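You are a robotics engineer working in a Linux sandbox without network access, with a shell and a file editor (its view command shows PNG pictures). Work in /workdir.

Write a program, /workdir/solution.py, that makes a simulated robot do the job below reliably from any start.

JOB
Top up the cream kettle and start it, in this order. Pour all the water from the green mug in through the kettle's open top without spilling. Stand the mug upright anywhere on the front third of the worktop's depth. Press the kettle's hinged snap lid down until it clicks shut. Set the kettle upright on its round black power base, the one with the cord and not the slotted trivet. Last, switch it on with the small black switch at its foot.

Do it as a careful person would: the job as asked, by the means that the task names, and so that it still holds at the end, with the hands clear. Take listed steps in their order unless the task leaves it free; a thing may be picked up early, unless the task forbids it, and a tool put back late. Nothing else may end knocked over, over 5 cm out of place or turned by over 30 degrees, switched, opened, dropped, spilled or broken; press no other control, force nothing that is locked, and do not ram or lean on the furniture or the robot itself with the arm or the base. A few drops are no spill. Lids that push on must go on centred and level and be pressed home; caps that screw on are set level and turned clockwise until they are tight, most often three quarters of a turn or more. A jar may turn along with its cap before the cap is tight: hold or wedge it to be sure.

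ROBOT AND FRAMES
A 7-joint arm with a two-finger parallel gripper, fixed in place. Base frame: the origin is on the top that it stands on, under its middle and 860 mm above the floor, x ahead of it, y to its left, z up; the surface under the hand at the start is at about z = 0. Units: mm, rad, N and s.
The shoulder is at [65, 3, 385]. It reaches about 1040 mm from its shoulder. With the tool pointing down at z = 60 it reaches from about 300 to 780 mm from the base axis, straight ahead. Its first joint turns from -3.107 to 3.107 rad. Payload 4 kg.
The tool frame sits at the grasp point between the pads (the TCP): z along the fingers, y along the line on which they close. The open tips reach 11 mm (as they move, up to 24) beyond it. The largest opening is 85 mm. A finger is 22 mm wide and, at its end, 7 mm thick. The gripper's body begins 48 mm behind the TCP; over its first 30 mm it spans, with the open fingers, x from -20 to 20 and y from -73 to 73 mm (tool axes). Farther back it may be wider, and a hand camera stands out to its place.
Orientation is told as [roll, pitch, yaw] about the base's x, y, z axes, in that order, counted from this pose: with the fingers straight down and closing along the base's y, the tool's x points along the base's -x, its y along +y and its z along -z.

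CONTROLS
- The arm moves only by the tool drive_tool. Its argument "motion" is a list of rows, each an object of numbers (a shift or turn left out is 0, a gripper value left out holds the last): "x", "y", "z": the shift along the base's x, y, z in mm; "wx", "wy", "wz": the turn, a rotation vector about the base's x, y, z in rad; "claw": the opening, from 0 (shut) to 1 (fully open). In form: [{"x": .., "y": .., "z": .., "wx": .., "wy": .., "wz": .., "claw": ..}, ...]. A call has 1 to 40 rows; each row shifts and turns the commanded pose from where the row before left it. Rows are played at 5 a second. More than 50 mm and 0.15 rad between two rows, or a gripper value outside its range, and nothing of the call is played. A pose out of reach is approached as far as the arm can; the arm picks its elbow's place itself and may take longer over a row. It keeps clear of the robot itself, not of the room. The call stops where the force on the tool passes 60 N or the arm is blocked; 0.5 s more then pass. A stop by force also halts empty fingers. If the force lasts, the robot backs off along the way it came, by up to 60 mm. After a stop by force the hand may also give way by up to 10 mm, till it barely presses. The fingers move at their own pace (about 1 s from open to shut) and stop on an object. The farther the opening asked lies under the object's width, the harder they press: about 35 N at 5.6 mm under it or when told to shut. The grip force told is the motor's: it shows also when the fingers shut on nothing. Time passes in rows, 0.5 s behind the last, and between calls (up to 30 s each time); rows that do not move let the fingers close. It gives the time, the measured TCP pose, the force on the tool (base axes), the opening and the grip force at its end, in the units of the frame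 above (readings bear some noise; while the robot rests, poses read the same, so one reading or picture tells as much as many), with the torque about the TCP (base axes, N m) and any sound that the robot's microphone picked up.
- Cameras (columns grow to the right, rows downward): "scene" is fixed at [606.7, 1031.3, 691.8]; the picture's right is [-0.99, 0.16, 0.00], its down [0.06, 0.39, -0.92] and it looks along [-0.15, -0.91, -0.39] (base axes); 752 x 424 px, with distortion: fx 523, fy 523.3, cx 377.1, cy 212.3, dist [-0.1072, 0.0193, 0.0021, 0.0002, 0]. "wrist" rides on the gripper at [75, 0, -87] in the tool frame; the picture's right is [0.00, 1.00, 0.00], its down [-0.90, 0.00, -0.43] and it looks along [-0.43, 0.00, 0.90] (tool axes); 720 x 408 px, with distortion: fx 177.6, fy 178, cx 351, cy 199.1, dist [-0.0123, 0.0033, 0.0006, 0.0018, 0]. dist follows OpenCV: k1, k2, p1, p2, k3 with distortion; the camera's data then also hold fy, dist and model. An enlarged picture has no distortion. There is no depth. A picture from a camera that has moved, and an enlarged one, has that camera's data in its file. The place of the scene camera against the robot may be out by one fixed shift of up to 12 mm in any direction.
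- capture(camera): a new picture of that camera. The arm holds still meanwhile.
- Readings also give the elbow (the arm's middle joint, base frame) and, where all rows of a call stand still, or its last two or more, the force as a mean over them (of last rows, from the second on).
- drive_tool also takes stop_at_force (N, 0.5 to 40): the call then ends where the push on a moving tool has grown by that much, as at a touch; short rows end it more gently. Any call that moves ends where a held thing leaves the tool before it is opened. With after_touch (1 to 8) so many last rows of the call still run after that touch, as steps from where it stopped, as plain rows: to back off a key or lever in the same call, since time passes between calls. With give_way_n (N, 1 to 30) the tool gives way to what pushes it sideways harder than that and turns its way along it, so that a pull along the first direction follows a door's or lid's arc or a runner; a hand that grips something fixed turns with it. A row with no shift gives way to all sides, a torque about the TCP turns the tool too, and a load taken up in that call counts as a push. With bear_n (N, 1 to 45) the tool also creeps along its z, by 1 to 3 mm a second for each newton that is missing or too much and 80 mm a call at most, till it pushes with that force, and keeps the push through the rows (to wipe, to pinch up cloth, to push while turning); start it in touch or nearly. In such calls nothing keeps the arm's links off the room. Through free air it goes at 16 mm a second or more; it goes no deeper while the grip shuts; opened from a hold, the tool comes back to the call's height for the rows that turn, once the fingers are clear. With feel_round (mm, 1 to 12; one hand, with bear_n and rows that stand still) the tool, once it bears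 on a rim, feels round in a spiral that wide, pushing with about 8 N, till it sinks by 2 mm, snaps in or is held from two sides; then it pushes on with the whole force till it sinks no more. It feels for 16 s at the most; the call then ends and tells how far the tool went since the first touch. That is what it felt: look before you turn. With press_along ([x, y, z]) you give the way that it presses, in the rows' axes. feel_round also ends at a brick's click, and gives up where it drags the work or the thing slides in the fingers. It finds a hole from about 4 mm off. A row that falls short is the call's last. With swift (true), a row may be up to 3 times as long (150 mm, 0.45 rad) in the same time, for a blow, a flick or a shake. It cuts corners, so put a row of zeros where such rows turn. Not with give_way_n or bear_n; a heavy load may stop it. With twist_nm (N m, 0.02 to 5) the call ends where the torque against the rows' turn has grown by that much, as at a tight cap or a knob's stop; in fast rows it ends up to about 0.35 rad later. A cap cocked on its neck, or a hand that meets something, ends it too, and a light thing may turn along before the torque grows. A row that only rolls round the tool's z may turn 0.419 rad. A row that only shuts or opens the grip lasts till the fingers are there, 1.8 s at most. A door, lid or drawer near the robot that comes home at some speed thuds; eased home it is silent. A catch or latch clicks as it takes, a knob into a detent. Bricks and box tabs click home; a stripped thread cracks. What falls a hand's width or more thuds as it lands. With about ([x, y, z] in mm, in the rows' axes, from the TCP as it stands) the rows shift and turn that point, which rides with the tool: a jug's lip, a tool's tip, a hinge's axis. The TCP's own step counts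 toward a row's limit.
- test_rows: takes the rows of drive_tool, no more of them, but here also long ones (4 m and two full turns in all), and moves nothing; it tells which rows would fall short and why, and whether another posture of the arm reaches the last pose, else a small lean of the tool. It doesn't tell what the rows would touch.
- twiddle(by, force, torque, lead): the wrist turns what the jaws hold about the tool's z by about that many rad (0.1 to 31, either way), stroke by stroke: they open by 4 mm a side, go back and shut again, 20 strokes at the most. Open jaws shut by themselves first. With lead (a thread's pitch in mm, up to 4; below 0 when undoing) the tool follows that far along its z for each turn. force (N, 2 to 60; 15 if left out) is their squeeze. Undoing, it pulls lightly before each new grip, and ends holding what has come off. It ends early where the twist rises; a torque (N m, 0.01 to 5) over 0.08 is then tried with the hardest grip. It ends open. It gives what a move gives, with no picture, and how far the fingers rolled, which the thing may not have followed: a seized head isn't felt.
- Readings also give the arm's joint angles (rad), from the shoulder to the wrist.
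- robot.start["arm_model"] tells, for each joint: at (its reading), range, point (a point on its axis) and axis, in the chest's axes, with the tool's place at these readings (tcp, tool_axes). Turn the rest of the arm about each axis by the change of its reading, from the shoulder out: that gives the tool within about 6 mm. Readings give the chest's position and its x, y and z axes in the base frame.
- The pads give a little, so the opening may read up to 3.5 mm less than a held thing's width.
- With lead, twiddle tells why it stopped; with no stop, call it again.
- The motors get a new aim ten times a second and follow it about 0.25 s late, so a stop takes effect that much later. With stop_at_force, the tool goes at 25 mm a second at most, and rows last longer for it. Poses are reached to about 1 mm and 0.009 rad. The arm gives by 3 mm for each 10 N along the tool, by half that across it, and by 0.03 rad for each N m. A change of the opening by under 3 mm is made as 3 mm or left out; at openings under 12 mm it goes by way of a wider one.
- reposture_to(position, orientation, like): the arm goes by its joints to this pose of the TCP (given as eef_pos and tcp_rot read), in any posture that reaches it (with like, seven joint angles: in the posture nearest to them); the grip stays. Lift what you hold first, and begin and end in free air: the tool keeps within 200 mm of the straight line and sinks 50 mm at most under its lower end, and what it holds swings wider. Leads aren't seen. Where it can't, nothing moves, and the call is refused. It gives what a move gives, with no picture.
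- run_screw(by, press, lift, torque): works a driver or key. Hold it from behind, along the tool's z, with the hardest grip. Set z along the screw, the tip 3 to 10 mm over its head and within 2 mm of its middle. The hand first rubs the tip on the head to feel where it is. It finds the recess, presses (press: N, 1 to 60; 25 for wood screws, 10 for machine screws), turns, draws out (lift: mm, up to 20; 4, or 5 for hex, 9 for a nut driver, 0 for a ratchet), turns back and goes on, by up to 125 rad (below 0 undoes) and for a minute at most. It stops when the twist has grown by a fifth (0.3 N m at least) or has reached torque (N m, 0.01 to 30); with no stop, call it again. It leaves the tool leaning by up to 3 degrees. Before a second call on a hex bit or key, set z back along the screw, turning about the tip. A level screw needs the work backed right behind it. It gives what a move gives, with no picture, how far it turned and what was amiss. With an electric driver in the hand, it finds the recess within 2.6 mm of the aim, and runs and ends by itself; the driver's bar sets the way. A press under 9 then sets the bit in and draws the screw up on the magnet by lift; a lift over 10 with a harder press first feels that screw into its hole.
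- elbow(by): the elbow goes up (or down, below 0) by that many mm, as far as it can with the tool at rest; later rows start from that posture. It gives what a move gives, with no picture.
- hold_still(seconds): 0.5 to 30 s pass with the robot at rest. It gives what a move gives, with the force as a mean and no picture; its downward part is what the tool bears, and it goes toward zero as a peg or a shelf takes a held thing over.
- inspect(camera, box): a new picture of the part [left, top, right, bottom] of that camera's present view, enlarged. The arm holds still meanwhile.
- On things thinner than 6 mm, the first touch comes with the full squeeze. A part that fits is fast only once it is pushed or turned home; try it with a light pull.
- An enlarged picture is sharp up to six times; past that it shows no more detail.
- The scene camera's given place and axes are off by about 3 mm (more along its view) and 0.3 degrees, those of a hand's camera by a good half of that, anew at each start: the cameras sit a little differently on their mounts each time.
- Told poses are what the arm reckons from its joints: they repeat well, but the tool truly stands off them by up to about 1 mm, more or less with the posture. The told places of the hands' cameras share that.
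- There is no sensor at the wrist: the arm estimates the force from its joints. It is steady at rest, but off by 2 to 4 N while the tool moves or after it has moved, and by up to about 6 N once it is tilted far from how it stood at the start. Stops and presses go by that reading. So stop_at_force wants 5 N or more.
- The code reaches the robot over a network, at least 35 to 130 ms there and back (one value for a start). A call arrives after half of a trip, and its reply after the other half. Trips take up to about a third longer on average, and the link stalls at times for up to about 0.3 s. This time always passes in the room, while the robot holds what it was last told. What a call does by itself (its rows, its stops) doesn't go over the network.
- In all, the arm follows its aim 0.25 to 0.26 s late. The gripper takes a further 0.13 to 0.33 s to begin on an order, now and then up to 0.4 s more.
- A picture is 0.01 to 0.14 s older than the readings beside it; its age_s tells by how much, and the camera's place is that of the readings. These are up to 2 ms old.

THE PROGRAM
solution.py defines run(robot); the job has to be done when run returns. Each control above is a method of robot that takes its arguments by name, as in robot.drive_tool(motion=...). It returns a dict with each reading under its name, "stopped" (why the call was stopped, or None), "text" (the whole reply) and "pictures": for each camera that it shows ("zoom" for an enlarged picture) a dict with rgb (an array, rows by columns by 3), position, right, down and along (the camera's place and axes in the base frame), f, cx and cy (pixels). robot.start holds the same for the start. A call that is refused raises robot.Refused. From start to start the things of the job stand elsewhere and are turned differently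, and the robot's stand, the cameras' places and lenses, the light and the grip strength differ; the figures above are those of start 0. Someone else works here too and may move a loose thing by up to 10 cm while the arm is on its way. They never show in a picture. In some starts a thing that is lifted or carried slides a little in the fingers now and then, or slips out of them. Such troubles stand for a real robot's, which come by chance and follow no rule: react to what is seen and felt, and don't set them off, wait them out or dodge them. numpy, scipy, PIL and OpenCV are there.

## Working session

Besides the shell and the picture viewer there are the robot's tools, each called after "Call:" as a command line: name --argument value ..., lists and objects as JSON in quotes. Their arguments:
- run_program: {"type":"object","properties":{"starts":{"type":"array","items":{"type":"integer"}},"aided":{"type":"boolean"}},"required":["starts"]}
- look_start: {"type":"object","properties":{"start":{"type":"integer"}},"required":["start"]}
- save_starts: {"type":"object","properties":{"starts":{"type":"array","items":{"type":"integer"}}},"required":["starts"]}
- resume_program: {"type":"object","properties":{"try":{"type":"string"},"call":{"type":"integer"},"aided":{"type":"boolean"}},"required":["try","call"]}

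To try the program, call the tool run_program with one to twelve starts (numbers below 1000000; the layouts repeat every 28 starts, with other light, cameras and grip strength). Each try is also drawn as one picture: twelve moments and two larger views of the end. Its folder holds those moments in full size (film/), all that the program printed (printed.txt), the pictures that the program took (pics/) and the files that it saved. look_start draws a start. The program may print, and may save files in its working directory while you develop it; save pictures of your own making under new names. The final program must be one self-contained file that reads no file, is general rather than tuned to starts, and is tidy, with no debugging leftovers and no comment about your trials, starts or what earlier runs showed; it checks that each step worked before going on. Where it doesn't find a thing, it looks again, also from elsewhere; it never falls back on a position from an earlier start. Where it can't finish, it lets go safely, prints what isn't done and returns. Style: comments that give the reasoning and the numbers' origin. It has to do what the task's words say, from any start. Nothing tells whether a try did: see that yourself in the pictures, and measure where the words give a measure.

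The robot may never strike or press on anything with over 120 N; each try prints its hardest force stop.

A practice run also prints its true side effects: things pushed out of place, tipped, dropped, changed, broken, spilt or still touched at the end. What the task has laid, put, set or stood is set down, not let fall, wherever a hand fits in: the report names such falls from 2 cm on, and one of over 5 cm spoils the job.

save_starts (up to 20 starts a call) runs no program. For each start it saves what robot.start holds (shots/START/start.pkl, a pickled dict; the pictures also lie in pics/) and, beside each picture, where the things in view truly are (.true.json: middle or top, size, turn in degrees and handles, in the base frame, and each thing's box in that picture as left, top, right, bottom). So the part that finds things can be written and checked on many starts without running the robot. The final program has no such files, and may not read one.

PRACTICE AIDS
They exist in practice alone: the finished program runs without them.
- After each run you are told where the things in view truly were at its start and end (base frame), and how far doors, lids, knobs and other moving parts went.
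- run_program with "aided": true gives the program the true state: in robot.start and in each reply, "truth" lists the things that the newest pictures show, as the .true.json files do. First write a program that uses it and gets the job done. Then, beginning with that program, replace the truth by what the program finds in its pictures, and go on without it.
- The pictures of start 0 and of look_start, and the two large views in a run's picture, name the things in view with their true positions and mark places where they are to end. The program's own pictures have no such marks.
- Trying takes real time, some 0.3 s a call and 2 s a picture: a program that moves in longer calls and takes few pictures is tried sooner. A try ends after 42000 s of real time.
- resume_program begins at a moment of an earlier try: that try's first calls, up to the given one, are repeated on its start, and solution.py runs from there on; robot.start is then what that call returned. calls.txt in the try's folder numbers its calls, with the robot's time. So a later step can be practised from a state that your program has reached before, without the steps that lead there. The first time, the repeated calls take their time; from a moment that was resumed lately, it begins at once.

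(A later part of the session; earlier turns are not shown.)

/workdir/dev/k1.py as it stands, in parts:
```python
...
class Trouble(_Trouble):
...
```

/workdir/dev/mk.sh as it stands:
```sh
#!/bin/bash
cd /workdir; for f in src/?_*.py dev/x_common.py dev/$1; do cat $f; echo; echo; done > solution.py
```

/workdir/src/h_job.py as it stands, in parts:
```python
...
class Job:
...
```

```bash
cd /workdir && cut -c1-200 runs/055_start661/spy.txt | tail -82
```

```text
    LOOK 10 call 46 lift_onto_base>check_hold>look
    in_hand kettle at [705 -31 149] chg [-2  0 -1] [0 1 0] ERR [ 3 -2  1] [ 0 -1  0] q 0.31 [1198  680] 0.1s tilt 2
    plan plan lift_onto_base 0.88 0.1s
  47 lift_onto drive 217.7 [ 648 -517  274] F [  0   2 -15] w 40.7 23   [(kettle, [[737, -500, 247], -176, 1])]
    LOOK 11 call 49 lift_onto_base>check_hold>look
    in_hand kettle at [ 769 -501  150] chg [-1 -2  0] [0 0 0] ERR [ 2 -3  2] [-1 -1  0] q 0.29 [1202 1355] 0.1s tilt 1
    under base at [ 770 -499    0] chg [0 2 0] [0 0 0] ERR [ 3 -3  0] [0 0 0] q 0.44 [  0 275] 0.1s
    plan plan lift_onto_base 0.83 0.1s
  50 lift_onto drive 220.2 [ 648 -517  273] F [  1   2 -15] w 40.7 23   [(kettle, [[736, -499, 246], -175, 1])]
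  51 lift_onto drive 223.0 [ 648 -518  190] F [  0   2 -14] w 40.7 23   [(kettle, [[736, -500, 162], -175, 1])]
    LOOK 12 call 53 lift_onto_base>check_hold>look
    in_hand kettle at [ 769 -499   66] chg [1 0 0] [0 0 0] ERR [ 4 -3  2] [-1 -1  0] q 0.26 [1211 1369] 0.1s tilt 0
    under base at [ 770 -500    0] chg [ 0 -1  0] [0 0 0] ERR [ 3 -4  0] [0 0 0] q 0.20 [  6 368] 0.1s
  54 carry drive 225.8 [ 644 -505  166] F [  1   1 -13] w 40.7 24   [(kettle, [[733, -487, 139], -175, 1])]
  55 set_down drive 228.2 [ 645 -505  155] F [  0   2 -14] w 40.7 23   [(kettle, [[733, -487, 128], -175, 1])]
  56 lift_onto drive 231.5 [ 646 -505  145] F [  1   2 -11] w 40.7 24 stopped in row 14: the force on the tool changed by as much   [(kettle, [[734, -485, 119], -174, 2])]
  57 set_down drive 233.1 [ 645 -505  144] F [ 0  1 -5] w 54.7 0   [(kettle, [[735, -487, 118], -175, 3])]
  58 set_down drive 236.8 [ 645 -502  136] F [2 2 1] w 55.2 0   [(kettle, [[734, -488, 118], -174, 3])]
  59 set_down drive 238.0 [ 645 -502  136] F [2 2 1] w 46.5 0   
  60 let_go drive 242.2 [ 637 -418  168] F [1 1 0] w 46.5 0   
    LOOK 13 call 62 seat_kettle>lift_onto_base>look
    find kettle at [ 765 -485   20] chg [-4  0  3] [2 1 0] ERR [ 0 -6  0] [-1  0 -1] q 0.34 [1771  287] 0.2s lid 0
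    under base at [ 768 -498    0] chg [-1  1  0] [0 0 0] ERR [ 1 -2  0] [0 0 0] q 0.36 [99 76] 0.1s
    TROUBLE the kettle does not sit on its base
    plan plan view 0.90 0.1s
  70 view drive 260.4 [547 -98 506] F [0 0 1] w 85.1 0   
    LOOK 14 call 72 run>run>survey
    room [ 1.7 -2.6 -0.1]
    LOOK 15 call 74 run>survey>look
    find kettle at [ 765 -485   17] chg [ 0  0 -3] [0 0 0] ERR [ 0 -6 -3] [-1  0 -1] q 0.45 [680 685] 0.2s lid 0
    under base at [ 768 -497    0] chg [0 2 0] [0 0 0] ERR [ 1 -1  0] [0 0 0] q 0.34 [54 93] 0.1s
    plan plan lift_onto_base 0.72 0.3s
  81 come_to drive 278.4 [ 636 -421  175] F [1 1 1] w 46.5 0   
    LOOK 16 call 83 lift_onto_base>come_to>look
    find kettle at [ 764 -484   20] chg [-1  1  3] [0 0 1] ERR [-1 -5  1] [-1  0  0] q 0.33 [1772  283] 0.2s lid 0
    under base at [ 767 -498    0] chg [-1 -1  0] [0 0 0] ERR [ 0 -2  0] [0 0 0] q 0.35 [101  76] 0.1s
  84 grasp drive 280.2 [ 634 -423  179] F [0 1 0] w 46.5 0   
  85 grasp drive 284.4 [ 642 -505  144] F [2 1 0] w 46.5 0   
  86 lift_onto drive 286.0 [ 642 -505  142] F [2 3 1] w 22.8 37   [(kettle, [[731, -489, 117], -175, 3])]
  87 seat_kett drive 287.4 [ 641 -505  144] F [0 0 0] w 36.3 0   [(kettle, [[734, -488, 118], -175, 3])]
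  88 lift_onto drive 291.0 [ 640 -505  154] F [ -1   1 -15] w 40.0 22   [(kettle, [[727, -495, 121], -178, 4])]
    LOOK 17 call 90 lift_onto_base>check_hold>look
    in_hand kettle at [ 754 -494   23] chg [ 0 -8  0] [-1 -2 -3] ERR [ 2 -2  2] [-1 -1  0] q 0.26 [1331 1044] 0.1s tilt 3
    under base at [ 767 -498    0] chg [0 0 0] [0 0 0] ERR [ 0 -2  0] [0 0 0] q 0.19 [ 14 303] 0.1s
  91 lift_onto drive 295.6 [ 642 -502  282] F [  2   0 -14] w 41.2 23   [(kettle, [[732, -490, 255], -177, 1])]
  92 look captu [(kettle, [[731, -490, 255], -177, 1])]
  93 look inspe [(kettle, [[732, -490, 255], -177, 1])]
    LOOK 18 call 93 lift_onto_base>check_hold>look
    in_hand kettle at [ 766 -489  159] chg [-1  4 -2] [1 0 1] ERR [ 2 -3  2] [-1 -1  0] q 0.30 [1354 1157] 0.1s tilt 2
    under base at [ 767 -496    0] chg [0 2 0] [0 0 0] ERR [0 0 0] [0 0 0] q 0.46 [  0 259] 0.1s
    plan plan lift_onto_base 0.57 0.1s
  94 lift_onto drive 297.4 [ 647 -512  275] F [  1   2 -15] w 41.6 23   [(kettle, [[736, -496, 245], -175, 1])]
  95 look captu [(kettle, [[735, -496, 245], -175, 1])]
    LOOK 19 call 96 lift_onto_base>check_hold>look
    in_hand kettle at [ 766 -495  149] chg [0 1 1] [0 0 0] ERR [ 2 -4  2] [-1 -1  0] q 0.31 [1324 1204] 0.1s tilt 0
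    under base at [ 767 -495    0] chg [0 1 0] [0 0 0] ERR [0 1 0] [0 0 0] q 0.43 [  0 279] 0.1s
    plan plan lift_onto_base 0.56 0.1s
  97 lift_onto drive 299.2 [ 647 -512  276] F [  1   2 -14] w 41.6 23   [(kettle, [[736, -496, 246], -175, 1])]
  98 lift_onto drive 302.7 [ 647 -511  193] F [  1   2 -13] w 41.6 24   [(kettle, [[735, -496, 164], -175, 1])]
    LOOK 20 call 100 lift_onto_base>check_hold>look
    in_hand kettle at [ 766 -493   67] chg [0 2 0] [0 0 0] ERR [ 1 -2  2] [-1 -1  0] q 0.27 [1298 1227] 0.1s tilt 0
    under base at [ 766 -497    0] chg [-1 -1  0] [0 0 0] ERR [-1 -1  0] [0 0 0] q 0.17 [  2 335] 0.1s
  101 carry drive 305.5 [ 646 -514  168] F [  1   2 -13] w 41.6 24   [(kettle, [[735, -499, 138], -175, 1])]
  102 set_down drive 307.1 [ 646 -514  156] F [  1   2 -13] w 41.6 24   [(kettle, [[734, -498, 127], -175, 1])]
  103 lift_onto drive 310.8 [ 647 -514  142] F [  2   1 -10] w 41.6 24 stopped in row 15: the force on the tool changed by as much   [(kettle, [[736, -499, 114], -175, 0])]
  104 set_down drive 313.5 [ 645 -513  138] F [0 2 0] w 55.9 0   [(kettle, [[736, -502, 114], -173, 0])]
  105 set_down drive 316.3 [ 644 -512  139] F [ 1  2 -1] w 55.9 0   
  106 set_down drive 317.5 [ 644 -512  138] F [ 0  2 -1] w 46.0 0   
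  107 let_go drive 321.7 [ 637 -428  171] F [2 2 1] w 46.0 0   
    LOOK 21 call 109 seat_kettle>lift_onto_base>look
    find kettle at [ 768 -498   17] chg [ 0 -1  0] [0 0 3] ERR [0 0 1] [0 0 1] q 0.32 [1762  264] 0.2s lid 0
    under base at [ 768 -497    0] chg [ 2 -1  0] [0 0 0] ERR [ 1 -1  0] [0 0 0] q 0.31 [126  71] 0.1s
    plan plan switch_on 0.80 0.0s
  116 come_to drive 339.3 [ 688 -395  177] F [ 1 -1  0] w 0.0 27   
    LOOK 22 call 118 switch_on>come_to>look
    find kettle at [ 766 -498   17] chg [-1  0  0] [0 0 0] ERR [-1  0  1] [0 0 1] q 0.36 [856 460] 0.2s lid 0
    under base at [ 766 -497    0] chg [-1  0  0] [0 0 0] ERR [-1 -1  0] [0 0 0] q 0.36 [192  98] 0.1s
  119 press drive 342.1 [ 699 -410   89] F [0 1 1] w 0.0 27   
  120 switch_on drive 348.3 [ 699 -410   58] F [ 0  0 -1] w 0.0 27 stopped in row 28: the force on the tool changed by as much  click [(switch, 14)]
  121 switch_on drive 350.1 [ 698 -410   88] F [1 1 0] w 0.0 27   
  122 press drive 351.2 [ 698 -410   89] F [1 0 0] w 0.0 27   
  123 retreat drive 354.0 [ 687 -395  177] F [1 1 0] w 0.0 27   
```

```bash
cd /workdir && cat dev/k1.py > dev/k6.py; cat >> dev/k6.py <<'E'
_ch=Job.check_hold; _n=[0]
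def _c(s,may_slide=False):
    _ch(s,may_slide)
    if may_slide and s.held=='kettle':
        _n[0]+=1
        if _n[0]==1: raise Trouble('test')
Job.check_hold=_c
E
dev/mk.sh k6.py
```

```text
(no output)
```

Call:
resume_program --try "042_start650" --call 90 --aided true

```text
start 650: the program ran to its end; ended at 410 s after 130 calls; force stops 0; side effects: none; picture: runs/056_start650/film.png
truly, at the start (base frame, mm): mug middle [370.0, 28.0, 48.0], turned -172.0 degrees; kettle middle [669.0, -26.0, 98.0], turned -161.0 degrees; worktop top [114.0, -32.0, 0.0], turned 180.0 degrees; kettle lid middle [649.0, -33.0, 256.0], turned to 81.9 degrees (shut 0.0, open 82.0); kettle base top [784.0, -538.0, 17.0], turned 102.0 degrees; kettle switch middle [615.0, 57.0, 22.0], turned to -0.0 degrees (shut 0.0, open 14.0); tumbler middle [450.0, -560.0, 626.0], turned 180.0 degrees; mug middle [310.0, -560.0, 628.0], turned 155.0 degrees; onion middle [395.0, -350.0, 61.0], turned 180.0 degrees; garlic bulb middle [390.0, -240.0, 48.0], turned 180.0 degrees; aubergine middle [549.0, -235.0, 63.0], turned 172.0 degrees; aubergine middle [569.0, -350.0, 62.0], turned -168.0 degrees
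truly, at the end (base frame, mm): mug middle [317.0, -34.0, 48.0], turned -103.0 degrees; kettle middle [755.0, -549.0, 114.0], turned -161.0 degrees; worktop top [114.0, -32.0, 0.0], turned 180.0 degrees; kettle lid middle [782.0, -541.0, 215.0], turned to -0.0 degrees (shut 0.0, open 82.0); kettle base top [784.0, -538.0, 17.0], turned 102.0 degrees; kettle switch middle [703.0, -466.0, 29.0], turned to 14.0 degrees (shut 0.0, open 14.0); aubergine middle [569.0, -350.0, 62.0], turned -168.0 degrees; kettle base cord middle [633.0, -548.0, 51.0]; kettle base plug middle [600.0, -631.0, 160.0], turned 180.0 degrees; kettle base middle [784.0, -538.0, 12.0], turned 82.0 degrees; aubergine middle [549.0, -235.0, 63.0], turned 172.0 degrees; wooden board middle [520.0, -290.0, 11.0], turned -177.0 degrees; trivet middle [470.0, -525.0, 9.0], turned 180.0 degrees; onion middle [395.0, -350.0, 61.0], turned 180.0 degrees; garlic bulb middle [390.0, -240.0, 48.0], turned 180.0 degrees
truly, parts that move: kettle lid turns from 0 (shut) to 82 (open) degrees: 81.9 at the start, -0 to 81.9 on the way, -0 at the end; kettle switch turns from 0 (shut) to 14 (open) degrees: -0 at the start, -0 to 14 on the way, 14 at the end; kitchen scale tare button slides from 0 (shut) to 2 (open) mm: -0 at the start, -0 to -0 on the way, -0 at the end; top wide drawer slides from 0 (shut) to 380 (open) mm: 0 at the start, 0 to 0 on the way, 0 at the end
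Trying to set the kettle on its base: test.
Done.
calls 130 real 348 cpu 26
```

```bash
cd /workdir && dev/mk.sh log.py; cat dev/summ.py
```

```text
import json,pickle,numpy as np
for s in range(28):
    d=pickle.load(open(f'shots/{s}/start.pkl','rb'))
    T={}
    for c in ('wrist','scene'):
        for t in json.load(open(f'shots/{s}/pics/000_{c}.true.json'))['things']: T[t['name']]=t
    print('---',s,d['eef_pos'],d['tcp_rot'],d['joint angles'],d['pictures']['scene']['position'],d['pictures']['scene']['f'],d['pictures']['wrist']['f'], d['arm_model']['point'][0])
    for n,t in T.items():
        print('   ',n,{k:v for k,v in t.items() if k not in('name','box','moves','tilt')})
```

Call:
run_program --starts '[672,673,674,675,676,677,678,679,680,681,682,683]' --aided true

```text
start 672: the program ran to its end; ended at 309 s after 166 calls; force stops 0; side effects: none; picture: runs/057_start672/film.png
truly, at the start (base frame, mm): mug middle [357.0, 17.0, 48.0], turned 138.0 degrees; kettle middle [621.0, -1.0, 98.0], turned 155.0 degrees; worktop top [114.0, -32.0, 0.0], turned 180.0 degrees; kettle lid middle [601.0, 8.0, 256.0], turned to 81.9 degrees (shut 0.0, open 82.0); kettle base top [767.0, -496.0, 17.0], turned 180.0 degrees; kettle switch middle [640.0, 97.0, 22.0], turned to -0.0 degrees (shut 0.0, open 14.0)
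truly, at the end (base frame, mm): mug middle [268.0, -35.0, 48.0], turned -66.0 degrees; kettle middle [738.0, -501.0, 114.0], turned -167.0 degrees; worktop top [114.0, -32.0, 0.0], turned 180.0 degrees; kettle lid middle [765.0, -496.0, 215.0], turned to -0.0 degrees (shut 0.0, open 82.0); kettle base top [767.0, -496.0, 17.0], turned 180.0 degrees; kettle switch middle [694.0, -413.0, 29.0], turned to 14.0 degrees (shut 0.0, open 14.0); aubergine middle [569.0, -350.0, 62.0], turned -168.0 degrees; kettle base middle [767.0, -496.0, 12.0], turned 160.0 degrees; aubergine middle [549.0, -235.0, 63.0], turned 172.0 degrees; kettle base plug middle [600.0, -631.0, 160.0], turned 180.0 degrees; wooden board middle [520.0, -290.0, 11.0], turned -177.0 degrees; kettle base cord middle [625.0, -604.0, 38.0]; trivet middle [470.0, -525.0, 9.0], turned 180.0 degrees; onion middle [395.0, -350.0, 61.0], turned 180.0 degrees; garlic bulb middle [390.0, -240.0, 48.0], turned 180.0 degrees; top wide drawer middle [662.0, -96.0, -128.0], slid to 0.0 (shut 0.0, open 380.0)
truly, parts that move: kettle lid turns from 0 (shut) to 82 (open) degrees: 81.9 at the start, -0 to 81.9 on the way, -0 at the end; kettle switch turns from 0 (shut) to 14 (open) degrees: -0 at the start, -0 to 14 on the way, 14 at the end; top wide drawer slides from 0 (shut) to 380 (open) mm: 0 at the start, 0 to 0 on the way, 0 at the end; kitchen scale tare button slides from 0 (shut) to 2 (open) mm: -0 at the start, -0 to -0 on the way, -0 at the end
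Done.
calls 166 real 1633 cpu 45

start 673: the program ran to its end; ended at 337 s after 169 calls; force stops 0; side effects: none; picture: runs/057_start673/film.png
truly, at the start (base frame, mm): mug middle [323.0, 39.0, 48.0], turned 21.0 degrees; kettle middle [499.0, 3.0, 98.0], turned 83.0 degrees; kettle lid middle [501.0, 25.0, 256.0], turned to 81.9 degrees (shut 0.0, open 82.0); kettle base top [717.0, -496.0, 17.0], turned -180.0 degrees; kettle switch middle [598.0, 15.0, 22.0], turned to -0.0 degrees (shut 0.0, open 14.0)
truly, at the end (base frame, mm): mug middle [243.0, -37.0, 48.0], turned -72.0 degrees; kettle middle [689.0, -504.0, 114.0], turned -173.0 degrees; kettle lid middle [717.0, -501.0, 215.0], turned to -0.0 degrees (shut 0.0, open 82.0); kettle switch middle [654.0, -412.0, 29.0], turned to 14.0 degrees (shut 0.0, open 14.0); aubergine middle [520.0, -350.0, 62.0], turned -168.0 degrees; kettle base middle [717.0, -496.0, 12.0], turned 160.0 degrees; aubergine middle [499.0, -235.0, 63.0], turned 172.0 degrees; wooden board middle [470.0, -290.0, 11.0], turned -177.0 degrees; kettle base plug middle [550.0, -631.0, 160.0], turned -180.0 degrees; kettle base cord middle [575.0, -604.0, 38.0]; trivet middle [420.0, -525.0, 9.0], turned -180.0 degrees; onion middle [345.0, -350.0, 61.0], turned -180.0 degrees; garlic bulb middle [340.0, -240.0, 48.0], turned -180.0 degrees
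truly, parts that move: kettle lid turns from 0 (shut) to 82 (open) degrees: 81.9 at the start, -0 to 81.9 on the way, -0 at the end; kettle switch turns from 0 (shut) to 14 (open) degrees: -0 at the start, -0 to 14 on the way, 14 at the end; kitchen scale tare button slides from 0 (shut) to 2 (open) mm: -0 at the start, -0 to -0 on the way, -0 at the end; top wide drawer slides from 0 (shut) to 380 (open) mm: 0 at the start, 0 to 0 on the way, 0 at the end
Done.
calls 169 real 1773 cpu 74

start 674: the program ran to its end; ended at 261 s after 140 calls; force stops 0; side effects: none; picture: runs/057_start674/film.png
truly, at the start (base frame, mm): mug middle [399.0, -77.0, 48.0], turned 98.0 degrees; kettle middle [631.0, -6.0, 98.0], turned 131.0 degrees; worktop top [114.0, -32.0, 0.0], turned 180.0 degrees; kettle lid middle [617.0, 10.0, 256.0], turned to 81.9 degrees (shut 0.0, open 82.0); kettle base top [694.0, -500.0, 17.0], turned 113.0 degrees; kettle switch middle [688.0, 76.0, 22.0], turned to -0.0 degrees (shut 0.0, open 14.0)
truly, at the end (base frame, mm): mug middle [293.0, -1.0, 48.0], turned 62.0 degrees; kettle middle [668.0, -508.0, 114.0], turned -155.0 degrees; worktop top [114.0, -32.0, 0.0], turned 180.0 degrees; kettle lid middle [693.0, -497.0, 215.0], turned to -0.0 degrees (shut 0.0, open 82.0); kettle base top [695.0, -500.0, 17.0], turned 113.0 degrees; kettle switch middle [606.0, -431.0, 29.0], turned to 14.0 degrees (shut 0.0, open 14.0); aubergine middle [569.0, -350.0, 62.0], turned -168.0 degrees; kettle base cord middle [580.0, -543.0, 55.0]; kettle base plug middle [600.0, -631.0, 160.0], turned 180.0 degrees; aubergine middle [549.0, -235.0, 63.0], turned 172.0 degrees; kettle base middle [695.0, -500.0, 12.0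], turned 93.0 degrees; wooden board middle [520.0, -290.0, 11.0], turned -177.0 degrees; trivet middle [470.0, -525.0, 9.0], turned 180.0 degrees; onion middle [395.0, -350.0, 61.0], turned 180.0 degrees; garlic bulb middle [390.0, -240.0, 48.0], turned 180.0 degrees; serving bowl middle [230.0, -515.0, 38.0], turned 180.0 degrees
truly, parts that move: kettle lid turns from 0 (shut) to 82 (open) degrees: 81.9 at the start, -0 to 81.9 on the way, -0 at the end; kettle switch turns from 0 (shut) to 14 (open) degrees: -0 at the start, -0 to 14 on the way, 14 at the end; top wide drawer slides from 0 (shut) to 380 (open) mm: 0 at the start, 0 to 0 on the way, 0 at the end; kitchen scale tare button slides from 0 (shut) to 2 (open) mm: -0 at the start, -0 to -0 on the way, -0 at the end
Done.
calls 140 real 1608 cpu 50

start 675: the program ran to its end; ended at 209 s after 114 calls; force stops 0; side effects: none; picture: runs/057_start675/film.png
truly, at the start (base frame, mm): mug middle [308.0, -72.0, 48.0], turned -132.0 degrees; kettle middle [699.0, -8.0, 98.0], turned -176.0 degrees; kettle lid middle [677.0, -10.0, 256.0], turned to 81.9 degrees (shut 0.0, open 82.0); kettle base top [667.0, -496.0, 17.0], turned -180.0 degrees; kettle switch middle [668.0, 87.0, 22.0], turned to -0.0 degrees (shut 0.0, open 14.0)
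truly, at the end (base frame, mm): mug middle [302.0, -40.0, 48.0], turned -105.0 degrees; kettle middle [640.0, -477.0, 114.0], turned 141.0 degrees; kettle lid middle [661.0, -495.0, 215.0], turned to -0.0 degrees (shut 0.0, open 82.0); kettle base top [667.0, -496.0, 17.0], turned -180.0 degrees; kettle switch middle [682.0, -387.0, 38.0], turned to 0.0 degrees (shut 0.0, open 14.0); aubergine middle [469.0, -350.0, 62.0], turned -168.0 degrees; kettle base middle [667.0, -496.0, 12.0], turned 160.0 degrees; kettle base plug middle [500.0, -631.0, 160.0], turned -180.0 degrees; kettle base cord middle [525.0, -604.0, 38.0]; aubergine middle [447.0, -235.0, 63.0], turned 171.0 degrees; wooden board middle [419.0, -290.0, 11.0], turned -177.0 degrees; trivet middle [370.0, -525.0, 9.0], turned -180.0 degrees; onion middle [294.0, -350.0, 61.0], turned -180.0 degrees; garlic bulb middle [289.0, -240.0, 48.0], turned -180.0 degrees; top wide drawer middle [562.0, -96.0, -128.0], slid to 0.0 (shut 0.0, open 380.0)
truly, parts that move: kettle lid turns from 0 (shut) to 82 (open) degrees: 81.9 at the start, -0 to 81.9 on the way, -0 at the end; kettle switch turns from 0 (shut) to 14 (open) degrees: -0 at the start, -0 to -0 on the way, 0 at the end; top wide drawer slides from 0 (shut) to 380 (open) mm: 0 at the start, 0 to 0 on the way, 0 at the end; kitchen scale tare button slides from 0 (shut) to 2 (open) mm: -0 at the start, -0 to -0 on the way, -0 at the end
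Trying to set the kettle on its base: a move fell short.
Trying to set the kettle on its base: a move fell short.
Trying to set the kettle on its base: there is no clear route for the arm.
Trying to set the kettle on its base: there is no clear route for the arm.
Trying to set the kettle on its base: there is no clear route for the arm.
Trying to set the kettle on its base: there is no clear route for the arm.
Trying to set the kettle on its base: there is no clear route for the arm.
Trying to set the kettle on its base: there is no clear route for the arm.
Trying to set the kettle on its base: there is no clear route for the arm.
Trying to set the kettle on its base: there is no clear route for the arm.
Not done: set the kettle on its base; switch it on
calls 114 real 1494 cpu 117

start 676: the program ran to its end; ended at 359 s after 175 calls; force stops 0; side effects: none; picture: runs/057_start676/film.png
truly, at the start (base frame, mm): mug middle [320.0, -89.0, 48.0], turned 179.0 degrees; kettle middle [557.0, 2.0, 98.0], turned 5.0 degrees; kettle lid middle [579.0, 5.0, 256.0], turned to 81.9 degrees (shut 0.0, open 82.0); kettle base top [717.0, -496.0, 17.0], turned -180.0 degrees; kettle switch middle [589.0, -92.0, 22.0], turned to -0.0 degrees (shut 0.0, open 14.0); tumbler middle [400.0, -560.0, 626.0], turned 180.0 degrees; mug middle [260.0, -560.0, 628.0], turned 155.0 degrees
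truly, at the end (base frame, mm): mug middle [314.0, -34.0, 48.0], turned -124.0 degrees; kettle middle [691.0, -513.0, 114.0], turned -157.0 degrees; worktop top [64.0, -32.0, 0.0], turned -180.0 degrees; kettle lid middle [717.0, -502.0, 215.0], turned to -0.0 degrees (shut 0.0, open 82.0); kettle switch middle [631.0, -434.0, 29.0], turned to 14.0 degrees (shut 0.0, open 14.0); aubergine middle [520.0, -350.0, 62.0], turned -168.0 degrees; kettle base middle [717.0, -496.0, 12.0], turned 160.0 degrees; aubergine middle [499.0, -235.0, 63.0], turned 172.0 degrees; kettle base plug middle [550.0, -631.0, 160.0], turned -180.0 degrees; wooden board middle [470.0, -290.0, 11.0], turned -177.0 degrees; kettle base cord middle [575.0, -604.0, 38.0]; trivet middle [420.0, -525.0, 9.0], turned -180.0 degrees; onion middle [345.0, -350.0, 61.0], turned -180.0 degrees; garlic bulb middle [340.0, -240.0, 48.0], turned -180.0 degrees
truly, parts that move: kettle lid turns from 0 (shut) to 82 (open) degrees: 81.9 at the start, -0 to 81.9 on the way, -0 at the end; kettle switch turns from 0 (shut) to 14 (open) degrees: -0 at the start, -0 to 14 on the way, 14 at the end; kitchen scale tare button slides from 0 (shut) to 2 (open) mm: -0 at the start, -0 to -0 on the way, -0 at the end; top wide drawer slides from 0 (shut) to 380 (open) mm: 0 at the start, 0 to 0 on the way, 0 at the end
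Done.
calls 175 real 1700 cpu 73

start 677: the program ran to its end; ended at 314 s after 158 calls; force stops 0; side effects: none; picture: runs/057_start677/film.png
truly, at the start (base frame, mm): mug middle [314.0, -32.0, 48.0], turned 164.0 degrees; kettle middle [571.0, -25.0, 98.0], turned 83.0 degrees; kettle lid middle [573.0, -3.0, 256.0], turned to 81.9 degrees (shut 0.0, open 82.0); kettle base top [717.0, -496.0, 17.0], turned 180.0 degrees; kettle switch middle [670.0, -14.0, 22.0], turned to -0.0 degrees (shut 0.0, open 14.0); tumbler middle [400.0, -560.0, 626.0], turned 180.0 degrees; mug middle [260.0, -560.0, 628.0], turned 155.0 degrees
truly, at the end (base frame, mm): mug middle [247.0, -38.0, 48.0], turned -61.0 degrees; kettle middle [689.0, -510.0, 114.0], turned -158.0 degrees; kettle lid middle [715.0, -500.0, 215.0], turned to -0.0 degrees (shut 0.0, open 82.0); kettle switch middle [632.0, -429.0, 29.0], turned to 14.0 degrees (shut 0.0, open 14.0); aubergine middle [519.0, -350.0, 62.0], turned -168.0 degrees; kettle base middle [717.0, -496.0, 12.0], turned 160.0 degrees; aubergine middle [499.0, -235.0, 63.0], turned 172.0 degrees; kettle base plug middle [550.0, -631.0, 160.0], turned 180.0 degrees; wooden board middle [470.0, -290.0, 11.0], turned -177.0 degrees; kettle base cord middle [575.0, -604.0, 38.0]; trivet middle [420.0, -525.0, 9.0], turned 180.0 degrees; onion middle [345.0, -350.0, 61.0], turned 180.0 degrees; garlic bulb middle [340.0, -240.0, 48.0], turned 180.0 degrees
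truly, parts that move: kettle lid turns from 0 (shut) to 82 (open) degrees: 81.9 at the start, -0 to 81.9 on the way, -0 at the end; kettle switch turns from 0 (shut) to 14 (open) degrees: -0 at the start, -0 to 14 on the way, 14 at the end; kitchen scale tare button slides from 0 (shut) to 2 (open) mm: -0 at the start, -0 to -0 on the way, -0 at the end; top wide drawer slides from 0 (shut) to 380 (open) mm: 0 at the start, 0 to 0 on the way, 0 at the end
Done.
calls 158 real 1706 cpu 76

start 678: the program ran to its end; ended at 272 s after 141 calls; force stops 0; side effects: none; picture: runs/057_start678/film.png
truly, at the start (base frame, mm): mug middle [370.0, 28.0, 48.0], turned -172.0 degrees; kettle middle [669.0, -26.0, 98.0], turned -161.0 degrees; worktop top [114.0, -32.0, 0.0], turned 180.0 degrees; kettle lid middle [649.0, -33.0, 256.0], turned to 81.9 degrees (shut 0.0, open 82.0); kettle base top [784.0, -538.0, 17.0], turned 102.0 degrees; kettle switch middle [615.0, 57.0, 22.0], turned to -0.0 degrees (shut 0.0, open 14.0); mug middle [310.0, -560.0, 628.0], turned 155.0 degrees; onion middle [395.0, -350.0, 61.0], turned 180.0 degrees; garlic bulb middle [390.0, -240.0, 48.0], turned 180.0 degrees
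truly, at the end (base frame, mm): mug middle [312.0, -39.0, 48.0], turned -118.0 degrees; kettle middle [754.0, -549.0, 114.0], turned -164.0 degrees; worktop top [114.0, -32.0, 0.0], turned 180.0 degrees; kettle lid middle [782.0, -542.0, 215.0], turned to -0.0 degrees (shut 0.0, open 82.0); kettle switch middle [706.0, -464.0, 29.0], turned to 14.0 degrees (shut 0.0, open 14.0); aubergine middle [569.0, -350.0, 62.0], turned -168.0 degrees; kettle base cord middle [633.0, -548.0, 51.0]; kettle base plug middle [600.0, -631.0, 160.0], turned 180.0 degrees; kettle base middle [784.0, -538.0, 12.0], turned 82.0 degrees; aubergine middle [549.0, -235.0, 63.0], turned 172.0 degrees; wooden board middle [520.0, -290.0, 11.0], turned -177.0 degrees; trivet middle [470.0, -525.0, 9.0], turned 180.0 degrees; onion middle [395.0, -350.0, 61.0], turned 180.0 degrees; garlic bulb middle [390.0, -240.0, 48.0], turned 180.0 degrees; top wide drawer middle [662.0, -96.0, -128.0], slid to 0.0 (shut 0.0, open 380.0)
truly, parts that move: kettle lid turns from 0 (shut) to 82 (open) degrees: 81.9 at the start, -0 to 81.9 on the way, -0 at the end; kettle switch turns from 0 (shut) to 14 (open) degrees: -0 at the start, -0 to 14 on the way, 14 at the end; kitchen scale tare button slides from 0 (shut) to 2 (open) mm: -0 at the start, -0 to -0 on the way, -0 at the end; top wide drawer slides from 0 (shut) to 380 (open) mm: 0 at the start, 0 to 0 on the way, 0 at the end
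Done.
calls 141 real 1515 cpu 52

start 679: the program ran to its end; ended at 353 s after 161 calls; force stops 0; side effects: none; picture: runs/057_start679/film.png
truly, at the start (base frame, mm): mug middle [314.0, 203.0, 48.0], turned -106.0 degrees; kettle middle [468.0, 484.0, 98.0], turned 136.0 degrees; kettle lid middle [452.0, 499.0, 256.0], turned to 81.9 degrees (shut 0.0, open 82.0); kettle base top [858.0, 156.0, 17.0], turned -135.0 degrees; kettle switch middle [517.0, 571.0, 22.0], turned to -0.0 degrees (shut 0.0, open 14.0)
truly, at the end (base frame, mm): mug middle [241.0, 186.0, 48.0], turned -33.0 degrees; kettle middle [846.0, 130.0, 114.0], turned -112.0 degrees; kettle lid middle [857.0, 156.0, 215.0], turned to -0.0 degrees (shut 0.0, open 82.0); kettle switch middle [749.0, 144.0, 29.0], turned to 14.0 degrees (shut 0.0, open 14.0); aubergine middle [615.0, 120.0, 62.0], turned -123.0 degrees; kettle base middle [858.0, 156.0, 12.0], turned -155.0 degrees; aubergine middle [519.0, 187.0, 63.0], turned -143.0 degrees; wooden board middle [537.0, 127.0, 11.0], turned -132.0 degrees; kettle base plug middle [835.0, -57.0, 160.0], turned -135.0 degrees; kettle base cord middle [834.0, -20.0, 38.0]; trivet middle [668.0, -74.0, 9.0], turned -135.0 degrees; onion middle [491.0, -3.0, 61.0], turned -135.0 degrees; garlic bulb middle [410.0, 71.0, 48.0], turned -135.0 degrees
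truly, parts that move: kettle lid turns from 0 (shut) to 82 (open) degrees: 81.9 at the start, -0 to 81.9 on the way, -0 at the end; kettle switch turns from 0 (shut) to 14 (open) degrees: -0 at the start, -0 to 14 on the way, 14 at the end; top wide drawer slides from 0 (shut) to 380 (open) mm: 0 at the start, 0 to 0 on the way, 0 at the end; kitchen scale tare button slides from 0 (shut) to 2 (open) mm: -0 at the start, -0 to -0 on the way, -0 at the end
Done.
calls 161 real 1770 cpu 102

start 680: the program ran to its end; ended at 300 s after 162 calls; force stops 0; side effects: none; picture: runs/057_start680/film.png
truly, at the start (base frame, mm): mug middle [363.0, -58.0, 48.0], turned 169.0 degrees; kettle middle [793.0, 15.0, 98.0], turned 162.0 degrees; worktop top [114.0, -32.0, 0.0], turned 180.0 degrees; kettle lid middle [772.0, 22.0, 256.0], turned to 81.9 degrees (shut 0.0, open 82.0); kettle base top [767.0, -496.0, 17.0], turned 180.0 degrees; kettle switch middle [800.0, 115.0, 22.0], turned to -0.0 degrees (shut 0.0, open 14.0); tumbler middle [450.0, -560.0, 626.0], turned 180.0 degrees; mug middle [310.0, -560.0, 628.0], turned 155.0 degrees
truly, at the end (base frame, mm): mug middle [429.0, -37.0, 48.0], turned -119.0 degrees; kettle middle [738.0, -501.0, 114.0], turned -175.0 degrees; worktop top [114.0, -32.0, 0.0], turned 180.0 degrees; kettle lid middle [766.0, -499.0, 215.0], turned to -0.0 degrees (shut 0.0, open 82.0); kettle base top [767.0, -496.0, 17.0], turned 180.0 degrees; kettle switch middle [706.0, -408.0, 29.0], turned to 14.0 degrees (shut 0.0, open 14.0); aubergine middle [569.0, -350.0, 62.0], turned -168.0 degrees; kettle base middle [767.0, -496.0, 12.0], turned 160.0 degrees; aubergine middle [549.0, -235.0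, 63.0], turned 172.0 degrees; kettle base plug middle [600.0, -631.0, 160.0], turned 180.0 degrees; wooden board middle [520.0, -290.0, 11.0], turned -177.0 degrees; kettle base cord middle [625.0, -604.0, 38.0]; trivet middle [470.0, -525.0, 9.0], turned 180.0 degrees; onion middle [395.0, -350.0, 61.0], turned 180.0 degrees; garlic bulb middle [390.0, -240.0, 48.0], turned 180.0 degrees; top wide drawer middle [662.0, -96.0, -128.0], slid to 0.0 (shut 0.0, open 380.0)
truly, parts that move: kettle lid turns from 0 (shut) to 82 (open) degrees: 81.9 at the start, -0 to 81.9 on the way, -0 at the end; kettle switch turns from 0 (shut) to 14 (open) degrees: -0 at the start, -0 to 14 on the way, 14 at the end; kitchen scale tare button slides from 0 (shut) to 2 (open) mm: -0 at the start, -0 to -0 on the way, -0 at the end; top wide drawer slides from 0 (shut) to 380 (open) mm: 0 at the start, 0 to 0 on the way, 0 at the end
Done.
calls 162 real 1589 cpu 50

start 681: the program ran to its end; ended at 243 s after 136 calls; force stops 0; side effects: none; picture: runs/057_start681/film.png
truly, at the start (base frame, mm): mug middle [338.0, -34.0, 48.0], turned -164.0 degrees; kettle middle [551.0, -18.0, 98.0], turned -105.0 degrees; worktop top [114.0, -32.0, 0.0], turned 180.0 degrees; kettle lid middle [546.0, -39.0, 256.0], turned to 81.9 degrees (shut 0.0, open 82.0); kettle switch middle [451.0, -16.0, 22.0], turned to -0.0 degrees (shut 0.0, open 14.0); mug middle [310.0, -560.0, 628.0], turned 155.0 degrees; tumbler middle [450.0, -560.0, 626.0], turned 180.0 degrees
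truly, at the end (base frame, mm): mug middle [211.0, -20.0, 48.0], turned -179.0 degrees; kettle middle [737.0, -507.0, 114.0], turned -165.0 degrees; kettle lid middle [765.0, -500.0, 215.0], turned to -0.0 degrees (shut 0.0, open 82.0); kettle switch middle [690.0, -420.0, 29.0], turned to 14.0 degrees (shut 0.0, open 14.0); aubergine middle [569.0, -350.0, 62.0], turned -168.0 degrees; kettle base middle [767.0, -496.0, 12.0], turned 160.0 degrees; aubergine middle [549.0, -235.0, 63.0], turned 172.0 degrees; wooden board middle [520.0, -290.0, 11.0], turned -177.0 degrees; kettle base cord middle [625.0, -604.0, 38.0]; trivet middle [470.0, -525.0, 9.0], turned 180.0 degrees; onion middle [395.0, -350.0, 61.0], turned 180.0 degrees; garlic bulb middle [390.0, -240.0, 48.0], turned 180.0 degrees; top wide drawer middle [662.0, -96.0, -128.0], slid to 0.0 (shut 0.0, open 380.0)
truly, parts that move: kettle lid turns from 0 (shut) to 82 (open) degrees: 81.9 at the start, -0 to 81.9 on the way, -0 at the end; kettle switch turns from 0 (shut) to 14 (open) degrees: -0 at the start, -0 to 14 on the way, 14 at the end; kitchen scale tare button slides from 0 (shut) to 2 (open) mm: -0 at the start, -0 to -0 on the way, -0 at the end; top wide drawer slides from 0 (shut) to 380 (open) mm: 0 at the start, 0 to 0 on the way, 0 at the end
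Done.
calls 136 real 1360 cpu 31

start 682: the program ran to its end; ended at 295 s after 145 calls; force stops 0; side effects: none; picture: runs/057_start682/film.png
truly, at the start (base frame, mm): mug middle [284.0, 216.0, 48.0], turned -175.0 degrees; kettle middle [418.0, 401.0, 98.0], turned 20.0 degrees; kettle lid middle [438.0, 409.0, 256.0], turned to 81.9 degrees (shut 0.0, open 82.0); kettle base top [858.0, 156.0, 17.0], turned -135.0 degrees; kettle switch middle [474.0, 319.0, 22.0], turned to -0.0 degrees (shut 0.0, open 14.0)
truly, at the end (base frame, mm): mug middle [219.0, 175.0, 48.0], turned 8.0 degrees; kettle middle [844.0, 128.0, 114.0], turned -124.0 degrees; kettle lid middle [860.0, 151.0, 215.0], turned to -0.0 degrees (shut 0.0, open 82.0); kettle switch middle [751.0, 161.0, 29.0], turned to 14.0 degrees (shut 0.0, open 14.0); aubergine middle [615.0, 120.0, 62.0], turned -123.0 degrees; kettle base middle [858.0, 156.0, 12.0], turned -155.0 degrees; aubergine middle [519.0, 187.0, 63.0], turned -143.0 degrees; wooden board middle [537.0, 127.0, 11.0], turned -132.0 degrees; kettle base plug middle [835.0, -57.0, 160.0], turned -135.0 degrees; kettle base cord middle [834.0, -20.0, 38.0]; trivet middle [668.0, -74.0, 9.0], turned -135.0 degrees; onion middle [491.0, -3.0, 61.0], turned -135.0 degrees; garlic bulb middle [410.0, 71.0, 48.0], turned -135.0 degrees
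truly, parts that move: kettle lid turns from 0 (shut) to 82 (open) degrees: 81.9 at the start, -0 to 81.9 on the way, -0 at the end; kettle switch turns from 0 (shut) to 14 (open) degrees: -0 at the start, -0 to 14 on the way, 14 at the end; top wide drawer slides from 0 (shut) to 380 (open) mm: 0 at the start, 0 to 0 on the way, 0 at the end; kitchen scale tare button slides from 0 (shut) to 2 (open) mm: -0 at the start, -0 to -0 on the way, -0 at the end
Done.
calls 145 real 1748 cpu 98

start 683: the program ran to its end; ended at 267 s after 143 calls; force stops 0; side effects: none; picture: runs/057_start683/film.png
truly, at the start (base frame, mm): mug middle [373.0, -9.0, 48.0], turned -76.0 degrees; kettle middle [581.0, 8.0, 98.0], turned -111.0 degrees; kettle lid middle [573.0, -13.0, 256.0], turned to 81.9 degrees (shut 0.0, open 82.0); kettle base top [717.0, -496.0, 17.0], turned -180.0 degrees; kettle switch middle [482.0, 21.0, 22.0], turned to -0.0 degrees (shut 0.0, open 14.0)
truly, at the end (base frame, mm): mug middle [236.0, -36.0, 48.0], turned -94.0 degrees; kettle middle [687.0, -501.0, 114.0], turned -174.0 degrees; kettle lid middle [715.0, -498.0, 215.0], turned to -0.0 degrees (shut 0.0, open 82.0); kettle base top [717.0, -496.0, 17.0], turned -180.0 degrees; kettle switch middle [653.0, -409.0, 29.0], turned to 14.0 degrees (shut 0.0, open 14.0); aubergine middle [520.0, -350.0, 62.0], turned -168.0 degrees; kettle base middle [717.0, -496.0, 12.0], turned 160.0 degrees; aubergine middle [499.0, -235.0, 63.0], turned 172.0 degrees; wooden board middle [470.0, -290.0, 11.0], turned -177.0 degrees; kettle base plug middle [550.0, -631.0, 160.0], turned -180.0 degrees; kettle base cord middle [575.0, -604.0, 38.0]; trivet middle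 [420.0, -525.0, 9.0], turned -180.0 degrees; onion middle [345.0, -350.0, 61.0], turned -180.0 degrees; garlic bulb middle [340.0, -240.0, 48.0], turned -180.0 degrees; top wide drawer middle [612.0, -96.0, -128.0], slid to 0.0 (shut 0.0, open 380.0)
truly, parts that move: kettle lid turns from 0 (shut) to 82 (open) degrees: 81.9 at the start, -0 to 81.9 on the way, -0 at the end; kettle switch turns from 0 (shut) to 14 (open) degrees: -0 at the start, -0 to 14 on the way, 14 at the end; top wide drawer slides from 0 (shut) to 380 (open) mm: 0 at the start, 0 to 0 on the way, 0 at the end; kitchen scale tare button slides from 0 (shut) to 2 (open) mm: -0 at the start, -0 to -0 on the way, -0 at the end
Done.
calls 143 real 1206 cpu 29
```

```bash
cd /workdir; cut -c1-200 runs/057_start675/spy.txt | tail -62
```

```text
    find kettle at [730  -7   0] chg [0 0 0] [0 0 0] ERR [ 0 -1  0] [0 0 0] q 0.54 [355 995] 0.2s lid 3
  68 press drive 117.8 [741  -9 280] F [3 1 0] w 0.0 22   
  69 shut_lid drive 124.0 [743  -8 253] F [1 1 1] w 0.0 22 stopped in row 28: the force on the tool changed by as much  click [(lid, 0)]
  70 shut_lid drive 125.7 [741  -8 279] F [ 1  0 -1] w 0.0 22   
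  71 press drive 126.9 [743  -8 280] F [1 0 0] w 0.0 22   
  72 retreat drive 128.8 [728  16 367] F [ 1  1 -1] w 0.0 22   
    plan plan view 1.12 0.0s
  75 view drive 135.5 [ 348 -349  515] F [2 0 1] w 85.1 0   
    LOOK 17 call 77 clear_base>find_base>look
    find base at [ 665 -498    0] chg - ERR [-2 -2  0] [0 0 0] q 0.50 [176 175] 0.6s lid 0
    plan plan view 1.21 0.0s
    LOOK 18 call 82 clear_base>find_base>look
    find base at [ 668 -499    0] chg [ 3 -1  0] [0 0 0] ERR [ 1 -3  0] [0 0 0] q 0.44 [280 174] 0.1s lid 0
    plan make_ready lift_onto_base 0.61 0.2s
  88 come_to drive 156.2 [600  64 155] F [ 4  1 -1] w 46.5 0   
    LOOK 19 call 90 lift_onto_base>come_to>look
    find kettle at [731  -8   0] chg [ 1 -1  0] [0 0 1] ERR [ 1 -2  0] [0 0 1] q 0.41 [1730  198] 0.1s lid 0
  91 grasp drive 157.7 [601  62 154] F [ 4  1 -1] w 46.5 0   
  92 grasp drive 161.9 [606 -23 122] F [ 4  2 -1] w 46.5 0   
  93 lift_onto drive 163.4 [606 -23 122] F [ 4  1 -2] w 24.4 25   [(kettle, [[697, -7, 98], -175, 0])]
  94 seat_kett drive 164.6 [607 -23 122] F [ 3  2 -2] w 35.6 0   
  95 lift_onto drive 168.1 [604 -23 137] F [  4  -1 -17] w 40.7 16   [(kettle, [[693, -7, 106], -175, 4])]
    LOOK 20 call 97 lift_onto_base>check_hold>look
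    in_hand kettle at [721  -8   8] chg [0 1 1] [-1 -1  0] ERR [ 3 -2  2] [ 0 -1  0] q 0.30 [1262  720] 0.1s tilt 3
  98 lift_onto drive 174.0 [608 -23 275] F [  3   1 -16] w 44.9 23   [(kettle, [[696, -16, 242], 176, 6])]
    LOOK 21 call 100 lift_onto_base>check_hold>look
    in_hand kettle at [718 -14 143] chg [-4 -6  0] [ 4  1 -9] ERR [-1 -1  1] [0 0 0] q 0.32 [1554  591] 0.2s tilt 6
    plan plan lift_onto_base 0.35 0.1s
  101 lift_onto drive 181.4 [ 549 -490  273] F [  5   0 -16] w 45.3 22   [(kettle, [[638, -492, 243], 165, 7])]
    LOOK 22 call 103 lift_onto_base>check_hold>look
    in_hand kettle at [ 669 -490  147] chg [ 1  8 -2] [ 6 -1 -6] ERR [-2 -3  1] [-1  0  0] q 0.25 [1594  340] 0.2s tilt 7
    under base at [ 666 -497    0] chg [-2  2  0] [0 0 0] ERR [-1 -1  0] [0 0 0] q 0.45 [  6 285] 0.1s
    plan plan lift_onto_base 0.89 0.1s
  104 lift_onto drive 184.6 [ 552 -512  279] F [  3   5 -16] w 42.8 12   [(kettle, [[609, -532, 220], 140, 22])]
  105 lift_onto drive 187.3 [ 548 -514  205] F [-2  8 -1] w 42.8 12   [(kettle, [[607, -532, 146], 142, 22])]
    LOOK 23 call 107 lift_onto_base>check_hold>look
    in_hand kettle at [ 630 -520   47] chg [-43 -21 -37] [ 22  12 -40] ERR [ 2 -5  0] [ 0  0 -1] q 0.30 [1338  669] 2.7s tilt 21
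  108 carry drive 196.4 [ 579 -440  174] F [  4   4 -13] w 41.6 6   [(kettle, [[637, -478, 123], 138, 5])]
  109 lift_onto drive 198.7 [ 580 -439  172] F [  4   4 -10] w 41.6 6 stopped in row 9: the arm was blocked; the commanded pose is  [(kettle, [[639, -477, 121], 138, 4])]
  110 set_down drive 200.0 [ 581 -440  170] F [ 6  3 -9] w 55.9 0   [(kettle, [[642, -472, 121], 138, 4]), (wooden board, [[419, -290, 11], -177, 0])]
  111 set_down drive 205.8 [ 566 -426  136] F [ 2 -3 -2] w 55.7 0   [(kettle, [[640, -477, 114], 141, 0])]
  112 set_down drive 206.8 [ 566 -426  136] F [ 2 -3 -2] w 46.5 0   
  113 let_go drive 207.9 [ 569 -420  138] F [ 1 -3 -2] w 46.5 0   
    TROUBLE a move fell short
  114 retreat drive 209.1 [ 571 -417  141] F [ 0 -2 -2] w 46.5 0   
    TROUBLE a move fell short
    plan plan view 1.11 0.1s
    TROUBLE there is no clear route for the arm
    plan plan view 1.03 0.1s
    TROUBLE there is no clear route for the arm
    plan plan view 0.94 0.1s
    TROUBLE there is no clear route for the arm
    plan plan view 1.13 0.1s
    TROUBLE there is no clear route for the arm
    plan plan view 1.07 0.1s
    TROUBLE there is no clear route for the arm
    plan plan view 1.17 0.0s
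    TROUBLE there is no clear route for the arm
    plan plan view 1.10 0.0s
    TROUBLE there is no clear route for the arm
    plan plan view 1.07 0.1s
    TROUBLE there is no clear route for the arm
```

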